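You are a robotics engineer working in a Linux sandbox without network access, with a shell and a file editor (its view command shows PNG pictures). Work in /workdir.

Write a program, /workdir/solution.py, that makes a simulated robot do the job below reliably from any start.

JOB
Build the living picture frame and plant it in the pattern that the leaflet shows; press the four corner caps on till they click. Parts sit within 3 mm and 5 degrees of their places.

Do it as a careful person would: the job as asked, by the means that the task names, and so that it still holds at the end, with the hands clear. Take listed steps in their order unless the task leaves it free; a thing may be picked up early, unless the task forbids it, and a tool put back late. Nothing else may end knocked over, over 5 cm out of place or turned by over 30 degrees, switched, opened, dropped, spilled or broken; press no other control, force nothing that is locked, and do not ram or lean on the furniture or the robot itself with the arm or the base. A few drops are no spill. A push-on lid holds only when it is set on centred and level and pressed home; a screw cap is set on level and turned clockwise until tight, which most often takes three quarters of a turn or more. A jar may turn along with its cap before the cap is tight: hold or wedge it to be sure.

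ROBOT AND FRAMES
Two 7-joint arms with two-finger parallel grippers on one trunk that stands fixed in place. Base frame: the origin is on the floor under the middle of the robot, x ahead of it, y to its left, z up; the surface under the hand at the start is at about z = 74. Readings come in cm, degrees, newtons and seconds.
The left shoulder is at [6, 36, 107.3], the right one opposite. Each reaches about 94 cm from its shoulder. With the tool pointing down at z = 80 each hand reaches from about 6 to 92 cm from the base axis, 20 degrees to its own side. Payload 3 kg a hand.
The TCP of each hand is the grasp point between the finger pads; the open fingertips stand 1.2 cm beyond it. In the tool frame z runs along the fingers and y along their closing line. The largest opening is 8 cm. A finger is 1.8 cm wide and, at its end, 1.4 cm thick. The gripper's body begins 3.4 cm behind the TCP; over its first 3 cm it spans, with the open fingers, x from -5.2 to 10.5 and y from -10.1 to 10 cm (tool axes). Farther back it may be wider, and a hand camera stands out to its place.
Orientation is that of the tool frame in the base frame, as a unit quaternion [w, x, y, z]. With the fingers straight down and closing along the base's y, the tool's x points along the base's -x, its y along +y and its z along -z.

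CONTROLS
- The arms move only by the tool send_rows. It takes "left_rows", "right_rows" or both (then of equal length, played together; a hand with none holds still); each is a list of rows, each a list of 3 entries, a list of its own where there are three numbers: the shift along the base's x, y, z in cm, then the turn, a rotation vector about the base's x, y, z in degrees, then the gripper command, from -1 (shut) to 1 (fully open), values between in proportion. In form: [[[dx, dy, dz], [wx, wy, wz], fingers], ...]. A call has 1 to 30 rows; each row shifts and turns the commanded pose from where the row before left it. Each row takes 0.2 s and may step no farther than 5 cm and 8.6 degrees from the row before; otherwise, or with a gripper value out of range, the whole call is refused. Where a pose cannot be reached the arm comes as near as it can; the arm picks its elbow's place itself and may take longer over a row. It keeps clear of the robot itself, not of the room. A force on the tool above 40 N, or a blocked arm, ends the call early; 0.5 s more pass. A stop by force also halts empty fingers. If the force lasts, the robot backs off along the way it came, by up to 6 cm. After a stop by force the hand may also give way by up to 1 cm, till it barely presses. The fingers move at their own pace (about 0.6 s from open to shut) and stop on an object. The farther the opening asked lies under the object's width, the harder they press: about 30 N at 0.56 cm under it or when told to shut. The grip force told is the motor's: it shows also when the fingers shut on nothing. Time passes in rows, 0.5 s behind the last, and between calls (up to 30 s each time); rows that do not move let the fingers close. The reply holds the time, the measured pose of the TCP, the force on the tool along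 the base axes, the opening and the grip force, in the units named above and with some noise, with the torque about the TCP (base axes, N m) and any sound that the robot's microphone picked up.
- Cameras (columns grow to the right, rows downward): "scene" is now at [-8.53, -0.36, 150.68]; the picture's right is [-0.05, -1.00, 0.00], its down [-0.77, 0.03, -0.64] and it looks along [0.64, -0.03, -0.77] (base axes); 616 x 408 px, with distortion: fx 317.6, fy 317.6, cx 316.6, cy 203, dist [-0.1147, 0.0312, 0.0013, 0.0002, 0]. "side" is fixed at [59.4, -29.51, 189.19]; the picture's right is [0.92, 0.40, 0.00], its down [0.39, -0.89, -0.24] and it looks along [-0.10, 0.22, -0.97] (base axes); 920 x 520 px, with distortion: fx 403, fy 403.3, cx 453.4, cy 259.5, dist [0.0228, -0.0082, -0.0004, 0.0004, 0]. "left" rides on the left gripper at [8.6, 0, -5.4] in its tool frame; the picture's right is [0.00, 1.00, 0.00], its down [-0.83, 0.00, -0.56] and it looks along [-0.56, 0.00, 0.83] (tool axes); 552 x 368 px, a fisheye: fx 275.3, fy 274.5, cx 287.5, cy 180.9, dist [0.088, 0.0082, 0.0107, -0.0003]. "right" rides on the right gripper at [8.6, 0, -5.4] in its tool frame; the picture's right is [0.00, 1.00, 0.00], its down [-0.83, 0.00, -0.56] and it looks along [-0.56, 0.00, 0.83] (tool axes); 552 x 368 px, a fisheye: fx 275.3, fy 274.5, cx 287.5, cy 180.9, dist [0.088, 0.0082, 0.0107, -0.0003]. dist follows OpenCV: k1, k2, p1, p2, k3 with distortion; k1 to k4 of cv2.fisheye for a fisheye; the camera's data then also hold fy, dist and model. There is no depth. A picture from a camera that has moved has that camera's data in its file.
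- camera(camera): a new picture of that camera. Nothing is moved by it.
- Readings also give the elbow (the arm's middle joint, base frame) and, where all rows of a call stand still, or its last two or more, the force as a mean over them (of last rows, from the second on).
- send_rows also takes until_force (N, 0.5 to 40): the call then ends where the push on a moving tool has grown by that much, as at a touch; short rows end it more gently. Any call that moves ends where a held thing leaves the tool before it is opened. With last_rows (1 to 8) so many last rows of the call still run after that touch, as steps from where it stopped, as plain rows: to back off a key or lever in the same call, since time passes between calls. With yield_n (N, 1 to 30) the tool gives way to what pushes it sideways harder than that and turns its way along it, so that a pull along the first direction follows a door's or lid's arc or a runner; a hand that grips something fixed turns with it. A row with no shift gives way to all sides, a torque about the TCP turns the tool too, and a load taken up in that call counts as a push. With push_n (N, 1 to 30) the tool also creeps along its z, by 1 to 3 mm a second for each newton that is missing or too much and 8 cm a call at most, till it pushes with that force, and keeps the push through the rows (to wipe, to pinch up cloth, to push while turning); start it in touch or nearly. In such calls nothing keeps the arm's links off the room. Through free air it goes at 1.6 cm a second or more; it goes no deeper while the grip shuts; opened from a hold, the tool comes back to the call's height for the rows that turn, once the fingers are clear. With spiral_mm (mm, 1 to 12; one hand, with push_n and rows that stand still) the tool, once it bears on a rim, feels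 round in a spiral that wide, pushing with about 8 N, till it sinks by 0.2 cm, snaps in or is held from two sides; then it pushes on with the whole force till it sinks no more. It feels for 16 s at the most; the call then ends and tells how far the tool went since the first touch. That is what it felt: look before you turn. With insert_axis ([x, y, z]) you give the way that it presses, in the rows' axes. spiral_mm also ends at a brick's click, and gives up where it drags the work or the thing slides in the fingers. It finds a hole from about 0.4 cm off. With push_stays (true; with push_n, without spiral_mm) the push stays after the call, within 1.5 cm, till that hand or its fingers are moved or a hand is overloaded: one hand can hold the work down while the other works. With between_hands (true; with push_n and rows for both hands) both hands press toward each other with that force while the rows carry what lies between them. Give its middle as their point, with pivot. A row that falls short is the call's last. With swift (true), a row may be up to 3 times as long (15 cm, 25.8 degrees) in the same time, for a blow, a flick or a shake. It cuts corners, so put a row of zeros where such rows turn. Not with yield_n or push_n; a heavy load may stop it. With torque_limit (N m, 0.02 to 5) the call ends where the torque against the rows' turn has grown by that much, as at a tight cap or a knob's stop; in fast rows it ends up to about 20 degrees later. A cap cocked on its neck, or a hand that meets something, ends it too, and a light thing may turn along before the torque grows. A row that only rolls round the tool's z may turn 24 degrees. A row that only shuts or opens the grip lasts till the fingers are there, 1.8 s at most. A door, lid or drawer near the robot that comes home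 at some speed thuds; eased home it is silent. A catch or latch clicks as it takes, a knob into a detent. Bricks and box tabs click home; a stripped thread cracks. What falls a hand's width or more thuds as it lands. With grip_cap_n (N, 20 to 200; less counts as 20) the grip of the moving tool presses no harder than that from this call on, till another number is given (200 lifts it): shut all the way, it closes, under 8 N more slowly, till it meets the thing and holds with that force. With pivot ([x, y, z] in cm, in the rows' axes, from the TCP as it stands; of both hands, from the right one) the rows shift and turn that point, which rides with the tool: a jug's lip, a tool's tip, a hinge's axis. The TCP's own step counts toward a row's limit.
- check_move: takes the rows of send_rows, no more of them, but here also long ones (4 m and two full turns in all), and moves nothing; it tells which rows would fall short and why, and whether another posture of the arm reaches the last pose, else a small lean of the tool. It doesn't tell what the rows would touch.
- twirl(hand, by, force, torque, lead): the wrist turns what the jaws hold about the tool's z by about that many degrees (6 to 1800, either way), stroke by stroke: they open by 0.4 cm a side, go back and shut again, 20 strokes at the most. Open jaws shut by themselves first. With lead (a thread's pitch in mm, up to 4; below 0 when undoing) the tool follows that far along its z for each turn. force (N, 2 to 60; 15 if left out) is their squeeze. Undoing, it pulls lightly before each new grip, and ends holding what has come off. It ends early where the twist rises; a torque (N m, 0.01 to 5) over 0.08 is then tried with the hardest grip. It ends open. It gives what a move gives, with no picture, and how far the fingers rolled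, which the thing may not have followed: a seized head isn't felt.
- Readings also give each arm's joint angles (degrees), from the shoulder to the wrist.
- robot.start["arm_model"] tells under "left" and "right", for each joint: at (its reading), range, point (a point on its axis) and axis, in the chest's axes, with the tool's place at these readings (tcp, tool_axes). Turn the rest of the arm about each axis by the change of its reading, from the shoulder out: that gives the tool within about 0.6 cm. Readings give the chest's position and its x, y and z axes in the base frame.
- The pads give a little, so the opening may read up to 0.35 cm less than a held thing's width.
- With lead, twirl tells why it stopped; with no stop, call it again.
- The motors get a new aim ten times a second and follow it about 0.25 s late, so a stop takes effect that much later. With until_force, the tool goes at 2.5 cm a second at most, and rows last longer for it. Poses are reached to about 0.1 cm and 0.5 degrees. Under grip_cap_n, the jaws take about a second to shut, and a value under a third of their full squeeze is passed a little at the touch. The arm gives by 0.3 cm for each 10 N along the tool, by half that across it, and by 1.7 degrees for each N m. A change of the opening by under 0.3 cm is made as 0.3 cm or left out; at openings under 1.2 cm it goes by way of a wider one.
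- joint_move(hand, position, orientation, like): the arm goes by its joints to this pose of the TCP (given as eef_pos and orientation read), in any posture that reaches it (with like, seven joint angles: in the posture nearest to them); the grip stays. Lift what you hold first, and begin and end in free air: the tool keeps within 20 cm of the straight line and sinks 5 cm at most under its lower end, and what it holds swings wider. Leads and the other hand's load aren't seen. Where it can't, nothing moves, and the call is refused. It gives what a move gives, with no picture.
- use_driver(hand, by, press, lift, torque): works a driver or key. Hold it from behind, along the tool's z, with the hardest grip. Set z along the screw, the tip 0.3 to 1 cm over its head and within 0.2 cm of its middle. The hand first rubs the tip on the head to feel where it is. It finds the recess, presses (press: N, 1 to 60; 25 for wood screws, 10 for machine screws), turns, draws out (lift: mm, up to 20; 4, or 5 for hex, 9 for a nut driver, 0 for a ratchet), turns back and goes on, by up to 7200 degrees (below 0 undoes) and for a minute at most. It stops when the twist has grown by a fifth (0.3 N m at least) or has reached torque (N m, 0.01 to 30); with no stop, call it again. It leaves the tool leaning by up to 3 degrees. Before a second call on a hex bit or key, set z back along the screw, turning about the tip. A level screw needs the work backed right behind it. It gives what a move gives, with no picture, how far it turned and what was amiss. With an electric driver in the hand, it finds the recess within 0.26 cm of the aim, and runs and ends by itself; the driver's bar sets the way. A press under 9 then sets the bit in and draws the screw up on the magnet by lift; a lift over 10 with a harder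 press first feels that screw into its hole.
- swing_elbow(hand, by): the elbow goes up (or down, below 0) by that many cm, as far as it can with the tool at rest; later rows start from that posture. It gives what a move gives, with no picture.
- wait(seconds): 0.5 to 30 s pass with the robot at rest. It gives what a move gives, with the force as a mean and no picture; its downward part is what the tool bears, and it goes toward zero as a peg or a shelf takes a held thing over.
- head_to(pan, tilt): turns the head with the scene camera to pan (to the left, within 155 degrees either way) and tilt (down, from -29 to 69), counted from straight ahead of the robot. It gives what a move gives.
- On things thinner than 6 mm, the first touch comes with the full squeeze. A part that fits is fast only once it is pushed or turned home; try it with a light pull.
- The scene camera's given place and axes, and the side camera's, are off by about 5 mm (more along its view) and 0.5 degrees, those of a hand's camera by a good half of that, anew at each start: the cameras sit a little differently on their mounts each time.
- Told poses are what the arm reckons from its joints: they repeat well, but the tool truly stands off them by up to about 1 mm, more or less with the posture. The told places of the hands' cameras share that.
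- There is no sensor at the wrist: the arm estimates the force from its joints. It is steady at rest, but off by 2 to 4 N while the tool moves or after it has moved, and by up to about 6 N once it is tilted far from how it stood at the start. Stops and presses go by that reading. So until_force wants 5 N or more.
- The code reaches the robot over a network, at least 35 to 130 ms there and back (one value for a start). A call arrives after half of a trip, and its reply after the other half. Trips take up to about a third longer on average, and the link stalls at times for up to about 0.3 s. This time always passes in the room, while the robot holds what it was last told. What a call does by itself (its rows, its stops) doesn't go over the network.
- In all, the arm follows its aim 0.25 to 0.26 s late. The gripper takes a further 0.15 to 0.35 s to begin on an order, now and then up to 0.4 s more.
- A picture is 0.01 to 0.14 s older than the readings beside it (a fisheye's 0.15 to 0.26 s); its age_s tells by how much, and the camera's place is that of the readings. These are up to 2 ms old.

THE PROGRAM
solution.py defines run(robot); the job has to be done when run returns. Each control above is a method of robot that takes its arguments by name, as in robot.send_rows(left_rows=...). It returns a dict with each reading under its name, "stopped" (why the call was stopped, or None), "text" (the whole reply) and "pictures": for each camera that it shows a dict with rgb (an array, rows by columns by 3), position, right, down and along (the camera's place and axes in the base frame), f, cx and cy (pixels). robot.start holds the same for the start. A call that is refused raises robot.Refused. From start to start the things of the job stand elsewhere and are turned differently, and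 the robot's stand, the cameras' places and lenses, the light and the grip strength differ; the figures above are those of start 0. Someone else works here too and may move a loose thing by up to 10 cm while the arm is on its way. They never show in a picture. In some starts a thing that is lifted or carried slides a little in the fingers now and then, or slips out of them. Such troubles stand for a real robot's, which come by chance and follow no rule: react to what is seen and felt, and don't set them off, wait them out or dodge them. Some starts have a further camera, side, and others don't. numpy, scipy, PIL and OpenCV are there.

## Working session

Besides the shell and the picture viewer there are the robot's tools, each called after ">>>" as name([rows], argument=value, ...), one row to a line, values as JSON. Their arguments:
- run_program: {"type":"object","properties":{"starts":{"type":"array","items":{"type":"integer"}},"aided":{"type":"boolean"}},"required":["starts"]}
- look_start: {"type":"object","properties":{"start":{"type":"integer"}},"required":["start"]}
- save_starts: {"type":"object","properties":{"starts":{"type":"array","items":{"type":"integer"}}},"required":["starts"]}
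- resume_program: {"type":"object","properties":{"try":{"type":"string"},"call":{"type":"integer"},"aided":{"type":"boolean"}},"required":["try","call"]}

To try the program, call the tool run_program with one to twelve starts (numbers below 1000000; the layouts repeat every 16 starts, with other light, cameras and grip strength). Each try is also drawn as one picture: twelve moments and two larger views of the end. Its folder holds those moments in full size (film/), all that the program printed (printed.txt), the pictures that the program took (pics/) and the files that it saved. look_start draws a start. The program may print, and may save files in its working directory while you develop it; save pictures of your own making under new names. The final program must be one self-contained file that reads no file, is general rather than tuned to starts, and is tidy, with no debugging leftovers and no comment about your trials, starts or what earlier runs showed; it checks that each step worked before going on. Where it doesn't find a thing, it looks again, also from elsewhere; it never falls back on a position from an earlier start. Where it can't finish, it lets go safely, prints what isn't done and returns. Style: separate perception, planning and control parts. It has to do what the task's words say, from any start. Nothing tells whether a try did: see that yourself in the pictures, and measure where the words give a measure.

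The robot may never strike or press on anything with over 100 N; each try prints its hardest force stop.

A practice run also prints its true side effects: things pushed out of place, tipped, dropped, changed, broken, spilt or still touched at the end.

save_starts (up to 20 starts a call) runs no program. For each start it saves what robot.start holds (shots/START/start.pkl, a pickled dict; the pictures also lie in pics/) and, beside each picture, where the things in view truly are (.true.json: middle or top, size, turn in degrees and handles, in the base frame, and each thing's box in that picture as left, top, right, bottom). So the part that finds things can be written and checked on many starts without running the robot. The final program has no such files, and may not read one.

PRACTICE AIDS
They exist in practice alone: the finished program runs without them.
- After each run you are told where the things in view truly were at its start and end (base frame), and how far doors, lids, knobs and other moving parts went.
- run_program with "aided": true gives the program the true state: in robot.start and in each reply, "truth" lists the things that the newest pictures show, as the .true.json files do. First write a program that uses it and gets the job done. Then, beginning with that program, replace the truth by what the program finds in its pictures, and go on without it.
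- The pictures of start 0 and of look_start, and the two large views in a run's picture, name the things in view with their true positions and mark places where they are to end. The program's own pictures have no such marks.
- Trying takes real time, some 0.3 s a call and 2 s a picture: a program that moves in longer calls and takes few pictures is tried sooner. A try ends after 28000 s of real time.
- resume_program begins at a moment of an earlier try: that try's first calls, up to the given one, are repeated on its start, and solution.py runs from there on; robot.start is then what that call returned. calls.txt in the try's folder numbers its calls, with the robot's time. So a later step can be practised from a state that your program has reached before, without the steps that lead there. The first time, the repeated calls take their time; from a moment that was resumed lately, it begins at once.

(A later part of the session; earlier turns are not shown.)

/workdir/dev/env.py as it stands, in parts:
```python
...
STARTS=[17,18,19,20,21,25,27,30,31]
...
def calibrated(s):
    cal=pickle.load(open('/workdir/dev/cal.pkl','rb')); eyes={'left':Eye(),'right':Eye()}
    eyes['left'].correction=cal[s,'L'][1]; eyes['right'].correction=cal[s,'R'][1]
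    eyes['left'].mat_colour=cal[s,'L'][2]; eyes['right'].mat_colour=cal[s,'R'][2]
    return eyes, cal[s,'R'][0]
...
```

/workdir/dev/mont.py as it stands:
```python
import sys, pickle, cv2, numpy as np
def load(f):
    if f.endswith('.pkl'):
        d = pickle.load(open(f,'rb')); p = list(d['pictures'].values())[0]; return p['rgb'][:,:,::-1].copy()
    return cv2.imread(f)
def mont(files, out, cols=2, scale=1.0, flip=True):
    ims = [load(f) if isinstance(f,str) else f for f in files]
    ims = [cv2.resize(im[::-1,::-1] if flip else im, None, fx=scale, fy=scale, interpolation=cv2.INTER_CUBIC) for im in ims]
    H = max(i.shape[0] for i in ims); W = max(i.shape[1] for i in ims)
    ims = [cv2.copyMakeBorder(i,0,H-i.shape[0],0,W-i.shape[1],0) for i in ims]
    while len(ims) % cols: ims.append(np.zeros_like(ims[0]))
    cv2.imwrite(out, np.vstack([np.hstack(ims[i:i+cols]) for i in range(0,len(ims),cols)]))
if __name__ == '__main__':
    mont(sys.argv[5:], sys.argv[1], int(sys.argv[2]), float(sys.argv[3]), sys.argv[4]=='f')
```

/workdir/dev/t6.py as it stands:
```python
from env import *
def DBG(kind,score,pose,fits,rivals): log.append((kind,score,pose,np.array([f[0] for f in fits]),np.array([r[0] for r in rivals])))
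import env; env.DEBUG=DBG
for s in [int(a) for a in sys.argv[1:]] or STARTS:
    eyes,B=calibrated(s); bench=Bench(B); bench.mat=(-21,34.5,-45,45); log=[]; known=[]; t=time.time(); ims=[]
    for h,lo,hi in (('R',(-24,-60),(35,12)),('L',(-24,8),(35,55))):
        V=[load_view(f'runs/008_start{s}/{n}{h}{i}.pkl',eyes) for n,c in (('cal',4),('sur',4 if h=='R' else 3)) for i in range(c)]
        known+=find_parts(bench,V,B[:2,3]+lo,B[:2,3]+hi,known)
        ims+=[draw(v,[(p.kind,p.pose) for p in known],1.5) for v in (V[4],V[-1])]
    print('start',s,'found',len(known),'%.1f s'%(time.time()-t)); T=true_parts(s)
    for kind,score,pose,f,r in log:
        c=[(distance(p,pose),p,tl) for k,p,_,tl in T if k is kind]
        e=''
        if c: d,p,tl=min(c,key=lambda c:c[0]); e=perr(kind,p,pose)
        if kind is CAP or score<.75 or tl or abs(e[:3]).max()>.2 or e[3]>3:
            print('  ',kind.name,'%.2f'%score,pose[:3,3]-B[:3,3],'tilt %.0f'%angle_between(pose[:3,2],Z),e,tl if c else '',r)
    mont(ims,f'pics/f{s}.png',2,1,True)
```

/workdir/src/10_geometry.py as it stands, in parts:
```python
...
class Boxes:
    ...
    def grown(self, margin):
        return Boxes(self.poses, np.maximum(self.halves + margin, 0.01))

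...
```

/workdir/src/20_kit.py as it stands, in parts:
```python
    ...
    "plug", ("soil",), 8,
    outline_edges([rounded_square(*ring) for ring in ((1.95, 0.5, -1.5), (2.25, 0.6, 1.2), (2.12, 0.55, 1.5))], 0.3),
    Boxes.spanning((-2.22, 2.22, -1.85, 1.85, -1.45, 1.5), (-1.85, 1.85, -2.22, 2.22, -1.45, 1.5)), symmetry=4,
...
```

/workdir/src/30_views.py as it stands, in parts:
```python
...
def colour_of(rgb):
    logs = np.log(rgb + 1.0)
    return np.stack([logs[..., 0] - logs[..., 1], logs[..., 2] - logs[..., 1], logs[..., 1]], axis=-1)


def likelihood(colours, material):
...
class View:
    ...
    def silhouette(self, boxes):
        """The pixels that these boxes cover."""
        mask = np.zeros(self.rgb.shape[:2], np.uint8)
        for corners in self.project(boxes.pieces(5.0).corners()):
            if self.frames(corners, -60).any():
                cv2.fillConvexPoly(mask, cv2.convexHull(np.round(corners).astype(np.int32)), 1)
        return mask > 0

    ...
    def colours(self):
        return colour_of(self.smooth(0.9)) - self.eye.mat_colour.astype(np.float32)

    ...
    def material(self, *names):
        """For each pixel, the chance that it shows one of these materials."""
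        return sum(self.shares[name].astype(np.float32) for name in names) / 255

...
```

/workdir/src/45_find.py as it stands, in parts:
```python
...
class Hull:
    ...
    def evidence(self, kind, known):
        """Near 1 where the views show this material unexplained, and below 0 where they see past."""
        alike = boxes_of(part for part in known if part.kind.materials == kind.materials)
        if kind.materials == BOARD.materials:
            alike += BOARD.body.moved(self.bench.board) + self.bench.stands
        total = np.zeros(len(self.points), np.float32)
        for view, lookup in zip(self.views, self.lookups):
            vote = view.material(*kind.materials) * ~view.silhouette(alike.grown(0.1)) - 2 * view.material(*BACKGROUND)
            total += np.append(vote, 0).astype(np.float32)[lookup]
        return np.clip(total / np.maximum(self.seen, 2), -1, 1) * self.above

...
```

View /workdir/pics/a.png

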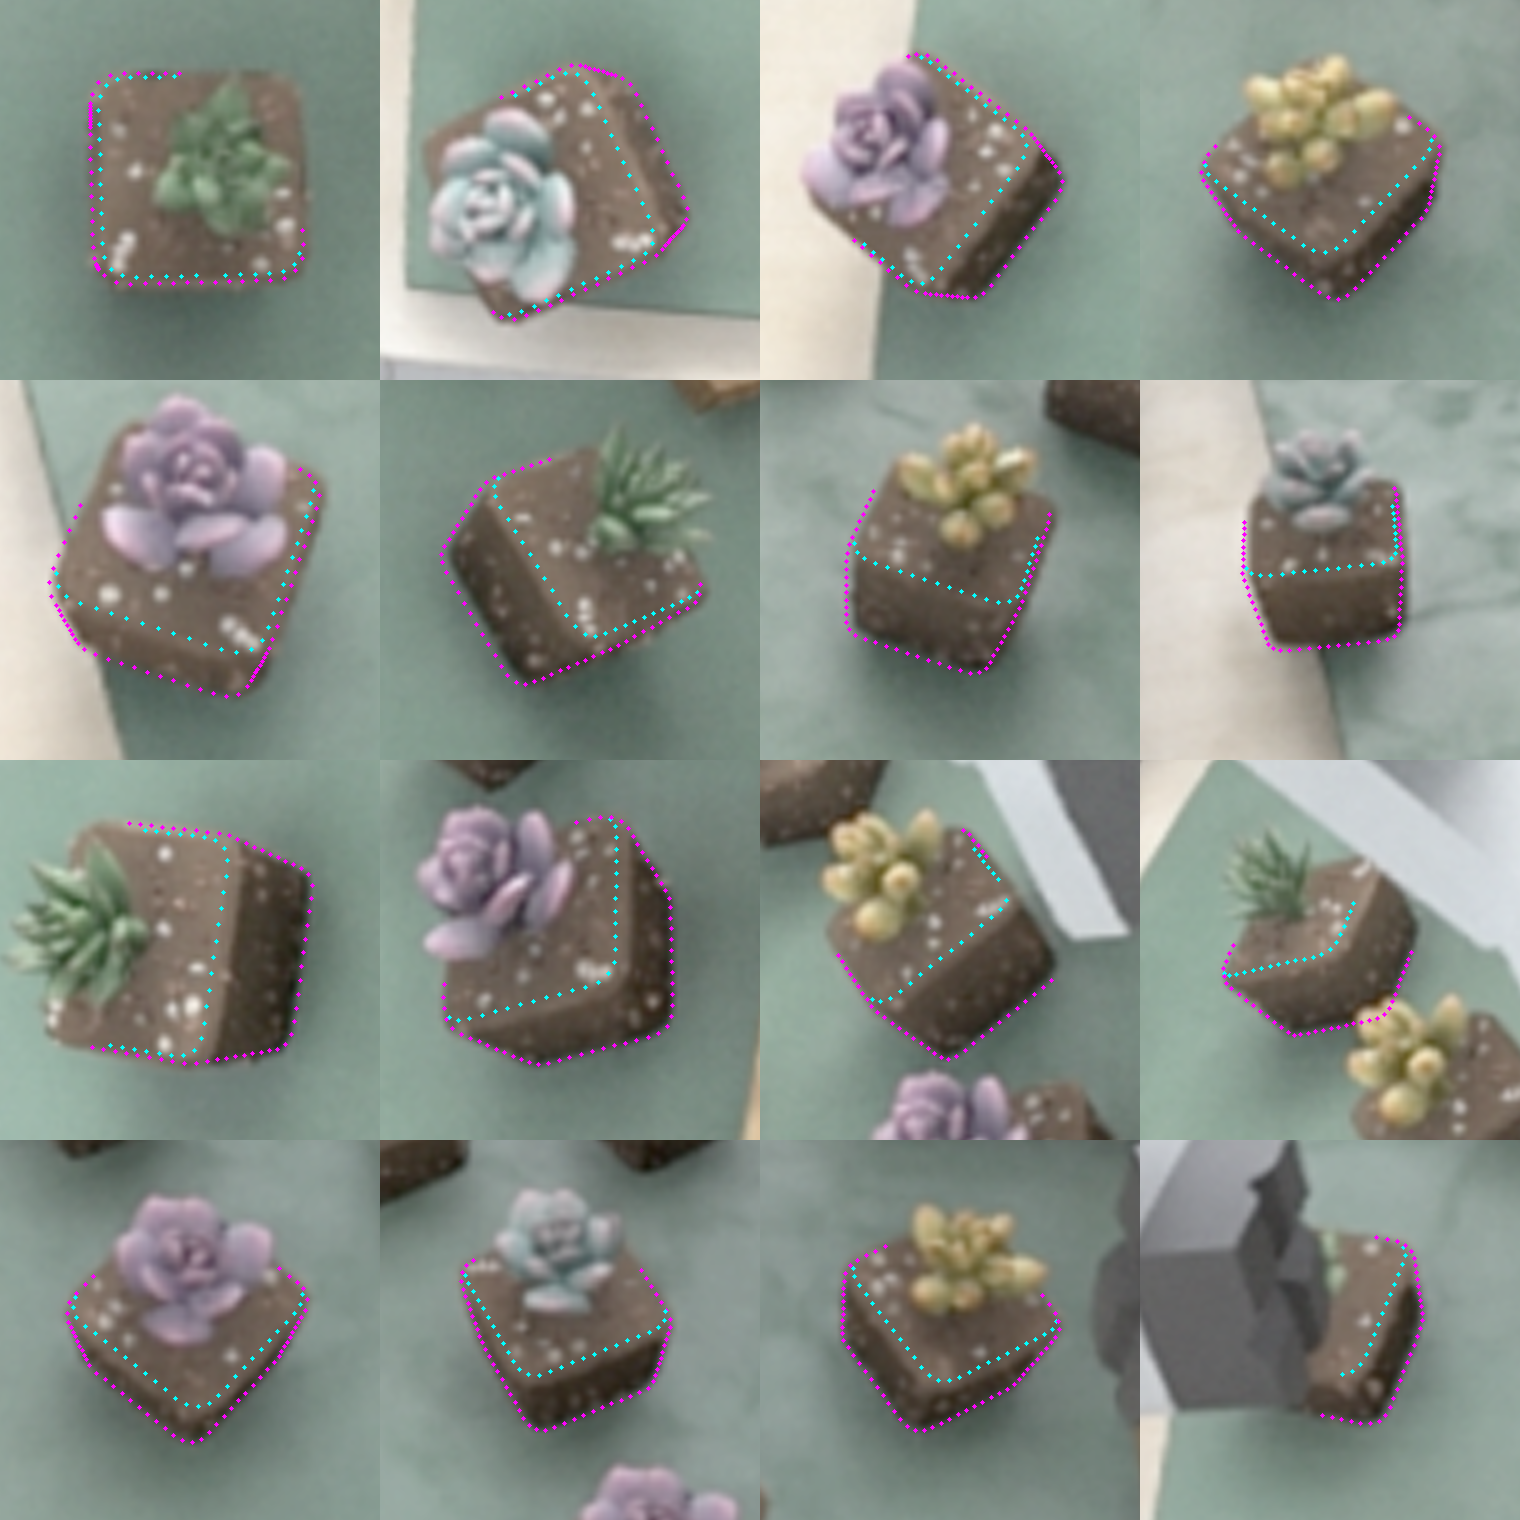

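```bash
cd /workdir && python3 - <<'E'
s=open('src/20_kit.py').read()
s=s.replace("((1.95, 0.5, -1.5), (2.25, 0.6, 1.2), (2.12, 0.55, 1.5))","((1.98, 0.5, -1.5), (2.28, 0.55, 1.25), (1.95, 0.5, 1.5))")
open('src/20_kit.py','w').write(s)
s=open('src/45_find.py').read()
s=s.replace('''        total = np.zeros(len(self.points), np.float32)
        for view, lookup in zip(self.views, self.lookups):
            vote = view.material(*kind.materials) * ~view.silhouette(alike.grown(0.1)) - 2 * view.material(*BACKGROUND)
''','''        total, explained = np.zeros(len(self.points), np.float32), alike.grown(0.1) + self.bench.screen
        for view, lookup in zip(self.views, self.lookups):
            vote = view.material(*kind.materials) * ~view.silhouette(explained) - 2 * view.material(*BACKGROUND)
''')
open('src/45_find.py','w').write(s)
E
cat > dev/t7.py <<'E'
from env import *
from scipy.optimize import minimize
data=pickle.load(open('dev/colours.pkl','rb')); rng=np.random.default_rng(0)
lab=dict(mat='mat',board='pale',pale='pale',red='red',soil='soil',table='table',purple='purple',blue='blue',golden='gold',houseleek='green')
D={}
for s in STARTS:
    eyes,B=calibrated(s)
    for k,v in data.items():
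        if k[0]==s and k[3] in lab: D.setdefault(lab[k[3]],[]).append(colour_of(v)-eyes['left' if k[1]=='L' else 'right'].mat_colour)
D={k:np.concatenate(v) for k,v in D.items()}
for k,x in D.items():
    x=x[rng.permutation(len(x))[:6000]]
    def nll(p):
        MATERIALS[k]=(p[:3],np.abs(p[3:])); return -np.log(likelihood(x,k)+1e-3).mean()
    old=MATERIALS[k]; r=minimize(nll,np.r_[old[0],old[1]],method='Nelder-Mead',options=dict(maxiter=2500)); print(k,np.round(r.x,3).tolist()); MATERIALS[k]=old
for k,x in D.items():
    o=np.array([likelihood(x,m) for m in MATERIALS]); o/=o.sum(0); print(k,{m:round(float(a),2) for m,a in zip(MATERIALS,o.mean(1)) if a>.015})
E
python3 dev/t7.py; python3 dev/t6.py
```

```text
red [0.659, -0.221, -0.47, 0.052, 0.036, 0.383]
pale [0.466, -0.238, 0.226, 0.037, 0.021, 0.238]
soil [0.433, -0.114, -0.83, 0.045, 0.04, 0.429]
gold [0.353, -0.421, 0.07, 0.096, 0.04, 0.263]
green [-0.011, -0.188, -0.176, 0.069, 0.026, 0.249]
purple [0.429, 0.32, -0.331, 0.044, 0.028, 0.317]
mat [-0.004, 0.003, 0.0, 0.028, 0.013, 0.215]
table [0.276, 0.038, 0.55, 0.026, 0.011, 0.228]
blue [0.151, 0.122, 0.024, 0.056, 0.033, 0.246]
red {'red': 0.98}
pale {'red': 0.02, 'pale': 0.96}
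soil {'table': 0.04, 'red': 0.03, 'pale': 0.02, 'soil': 0.9}
gold {'pale': 0.03, 'brass': 0.14, 'gold': 0.81}
green {'mat': 0.08, 'green': 0.9}
purple {'purple': 0.99}
mat {'mat': 0.97, 'green': 0.02}
table {'table': 0.88, 'grey': 0.08, 'blue': 0.02}
blue {'mat': 0.06, 'table': 0.04, 'grey': 0.21, 'blue': 0.67}
start 17 found 19 13.8 s
   cap 0.98 [  7.48 -44.22  -0.55] tilt 0   [0.98 0.96]
   cap 0.96 [ -4.64 -43.3   -0.55] tilt 0   [0.96 0.92]
   cap 1.00 [ 13.78 -23.65  -0.55] tilt 0   [1.   0.98]
   cap 0.97 [ 11.86 -38.05  -0.55] tilt 0   [0.96 0.95]
start 18 found 20 13.4 s
   cap 0.94 [ -0.62 -32.12  -0.56] tilt 0   [0.94 0.91]
   cap 0.90 [ -4.3  -16.03  -0.57] tilt 0   [0.9  0.87]
   cap 0.97 [  4.59 -29.42  -0.56] tilt 0   [0.97 0.94]
   cap 0.94 [-19.58 -44.05  -0.35] tilt 90   [0.91 0.94]
   plug 0.82 [ 7.3  46.6  -0.02] tilt 12 [-0.06 -0.51  0.13 12.76] 17 [0.8  0.59 0.82 0.62]
start 19 found 20 12.7 s
   short side 0.91 [ 19.53 -47.89  -1.1 ] tilt 90 [ 0.05  0.05 -0.02 89.92] 90 [0.48 0.62 0.54]
   cap 1.00 [ 21.07 -30.56  -0.54] tilt 0   [1.   0.99]
   cap 0.98 [  2.73 -40.04  -0.56] tilt 0   [0.97 0.96]
   cap 0.95 [  2.39 -46.34  -1.45] tilt 0   [0.95 0.94]
   cap 0.91 [-13.89 -44.05  -0.5 ] tilt 180   [0.89 0.89]
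   plug 0.82 [ 1.56 46.89  0.07] tilt 14 [-0.12 -0.36  0.15 14.27] 15 [0.82 0.82 0.82 0.52]
   plug 0.77 [ 5.01 30.17  0.54] tilt 0 [-0.07  0.02  0.22  1.18] 0 [0.77 0.76 0.76 0.56]
start 20 found 20 14.7 s
   cap 1.01 [ 20.49 -27.72  -0.54] tilt 0   [1.01 1.  ]
   cap 1.01 [ 19.57 -41.12  -0.54] tilt 0   [1.01 1.  ]
   cap 0.99 [ 13.97 -42.19  -0.54] tilt 0   [0.99 0.98]
   cap 0.95 [  8.08 -39.87  -0.55] tilt 0   [0.95 0.95]
   plug 0.84 [-2.43 46.53  0.01] tilt 13 [ 0.11 -0.25  0.16 12.97] 14 [0.84 0.84 0.84 0.6 ]
start 21 found 20 13.4 s
   cap 1.02 [ 18.78 -28.3   -0.55] tilt 0   [1.02 1.01]
   cap 1.01 [  8.89 -44.9   -0.56] tilt 0   [1.01 0.99]
   cap 1.00 [ 12.35 -12.1   -0.53] tilt 0   [1.   0.99]
   cap 0.98 [  5.67 -41.21  -0.55] tilt 0   [0.98 0.98]
   plug 0.88 [ 7.79 46.36  0.1 ] tilt 15 [ 0.01 -0.29  0.09 14.66] 16 [0.88 0.52 0.88 0.62]
   plug 0.83 [-4.86 46.78  0.02] tilt 12 [ 0.05 -0.26  0.11 12.38] 13 [0.82 0.83 0.66 0.58]
   plug 0.79 [-16.59  46.08   0.2 ] tilt 12 [ 0.03 -0.27  0.19 12.45] 16 [0.45 0.79 0.78 0.57]
start 25 found 20 14.2 s
   short side 0.93 [  9.49 -45.81   0.64] tilt 9 [-0.19 -0.15 -0.11  9.13] 9 [0.47 0.56 0.73]
   short divider 0.75 [-12.61 -40.47   0.52] tilt 0 [-0.19 -0.01 -0.02  0.3 ] 0 [0.4  0.67 0.42]
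   short divider 0.75 [-12.6  -31.58   0.54] tilt 5 [-0.18 -0.12 -0.    5.26] 0 [0.36 0.68 0.36]
   cap 1.00 [ 19.2  -35.88  -0.54] tilt 0   [1. 1.]
   cap 0.99 [ 15.71 -29.96  -0.55] tilt 0   [0.99 0.97]
   cap 0.96 [ 18.46 -46.46  -1.44] tilt 0   [0.96 0.96]
   cap 0.94 [-19.99 -46.16  -1.45] tilt 0   [0.93 0.94]
   plug 0.83 [ 1.71 46.81 -0.1 ] tilt 16 [-0.17 -0.43  0.06 16.24] 18 [0.82 0.62 0.83 0.53]
start 27 found 19 14.9 s
   long side 0.87 [ -2.02 -19.58   0.77] tilt 0 [ 0.07  0.   -0.28  0.23] 0 [0.4  0.74 0.41]
   long side 0.80 [ -2.01 -25.08   0.78] tilt 0 [ 0.08  0.   -0.27  0.18] 0 [0.25 0.68 0.34]
   short side 0.69 [  3.79 -35.8    0.79] tilt 0 [-0.62 -0.02 -0.25  0.25] 0 [0.29 0.53 0.32]
   short side 0.86 [  4.52 -30.6    0.79] tilt 0 [ 0.11 -0.02 -0.25  0.12] 0 [0.26 0.64 0.32]
   long divider 0.73 [-15.52   0.02   0.68] tilt 0 [ 0.07  0.1  -0.27  0.19] 0 [0.24 0.69 0.14]
   short divider 0.82 [-12.53 -31.58   0.48] tilt 0 [ 0.06 -0.01 -0.26  0.04] 0 [0.32 0.74 0.37]
   short divider 0.83 [-12.5  -36.09   0.49] tilt 0 [ 0.09 -0.02 -0.25  0.05] 0 [0.41 0.83 0.41]
   short divider 0.76 [-12.5  -40.59   0.5 ] tilt 0 [ 0.09 -0.02 -0.25  0.08] 0 [0.42 0.68 0.41]
   plug 0.11 [2.21 8.28 1.49] tilt 0 [-3.6  -9.54  0.94 14.96] 0 [0.11 0.11 0.11 0.07]
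   cap 0.99 [ 20.51 -42.39  -0.54] tilt 0   [0.99 0.98]
   cap 0.97 [ 15.61 -38.37  -0.54] tilt 0   [0.97 0.97]
   cap 0.90 [  4.95 -16.26  -0.56] tilt 0   [0.89 0.85]
   plug 0.87 [-1.7  45.91  0.36] tilt 22 [-0.01 -0.51  0.22 21.54] 22 [0.8  0.87 0.69 0.59]
   plug 0.81 [15.86 38.45  0.7 ] tilt 4 [-0.05  0.03  0.15  4.42] 0 [0.81 0.77 0.74 0.55]
   plug 0.90 [-16.88  39.22   0.3 ] tilt 0 [ 0.01 -0.01 -0.29  0.92] 0 [0.9  0.49 0.89 0.69]
start 30 found 20 13.8 s
   short side 0.94 [ -1.5  -48.39  -1.12] tilt 90 [ 0.11 -0.06  0.06 89.93] 90 [0.61 0.64 0.79]
   short side 0.75 [  1.25 -35.71   0.79] tilt 0 [ 0.06 -0.69  0.07  0.03] 0 [0.26 0.64 0.54]
   cap 1.02 [ 19.44 -35.89  -0.55] tilt 0   [1.02 0.99]
   cap 1.01 [ 16.86 -41.1   -0.55] tilt 0   [1.01 1.  ]
   cap 0.96 [-15.95 -46.13  -1.45] tilt 0   [0.96 0.95]
   cap 0.91 [ 11.18 -14.98  -0.54] tilt 0   [0.91 0.9 ]
   plug 0.89 [13.92 45.57  0.2 ] tilt 19 [ 0.03 -0.41  0.17 18.97] 20 [0.48 0.89 0.84 0.59]
   plug 0.89 [-17.13  46.     0.06] tilt 9 [-0.01 -0.38  0.14  9.02] 17 [0.75 0.88 0.89 0.68]
start 31 found 20 14.0 s
   cap 1.00 [  8.53 -38.58  -0.54] tilt 0   [1.   0.99]
   cap 0.98 [  3.83 -37.79  -0.54] tilt 0   [0.98 0.97]
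   cap 0.98 [  4.83 -44.48  -0.55] tilt 0   [0.98 0.98]
   cap 0.85 [ -8.79 -43.44  -0.51] tilt 180   [0.85 0.83]
   plug 0.82 [11.02 37.06  0.55] tilt 4 [-0.02  0.07  0.16  3.55] 0 [0.82 0.82 0.78 0.58]
   plug 0.81 [12.41 30.34  0.39] tilt 9 [ 0.08  0.05 -0.01  9.35] 0 [0.81 0.81 0.81 0.6 ]
   plug 0.88 [-18.82  46.2   -0.42] tilt 8 [-0.06 -0.19 -0.51  7.93] 20 [0.84 0.88 0.44 0.64]
```

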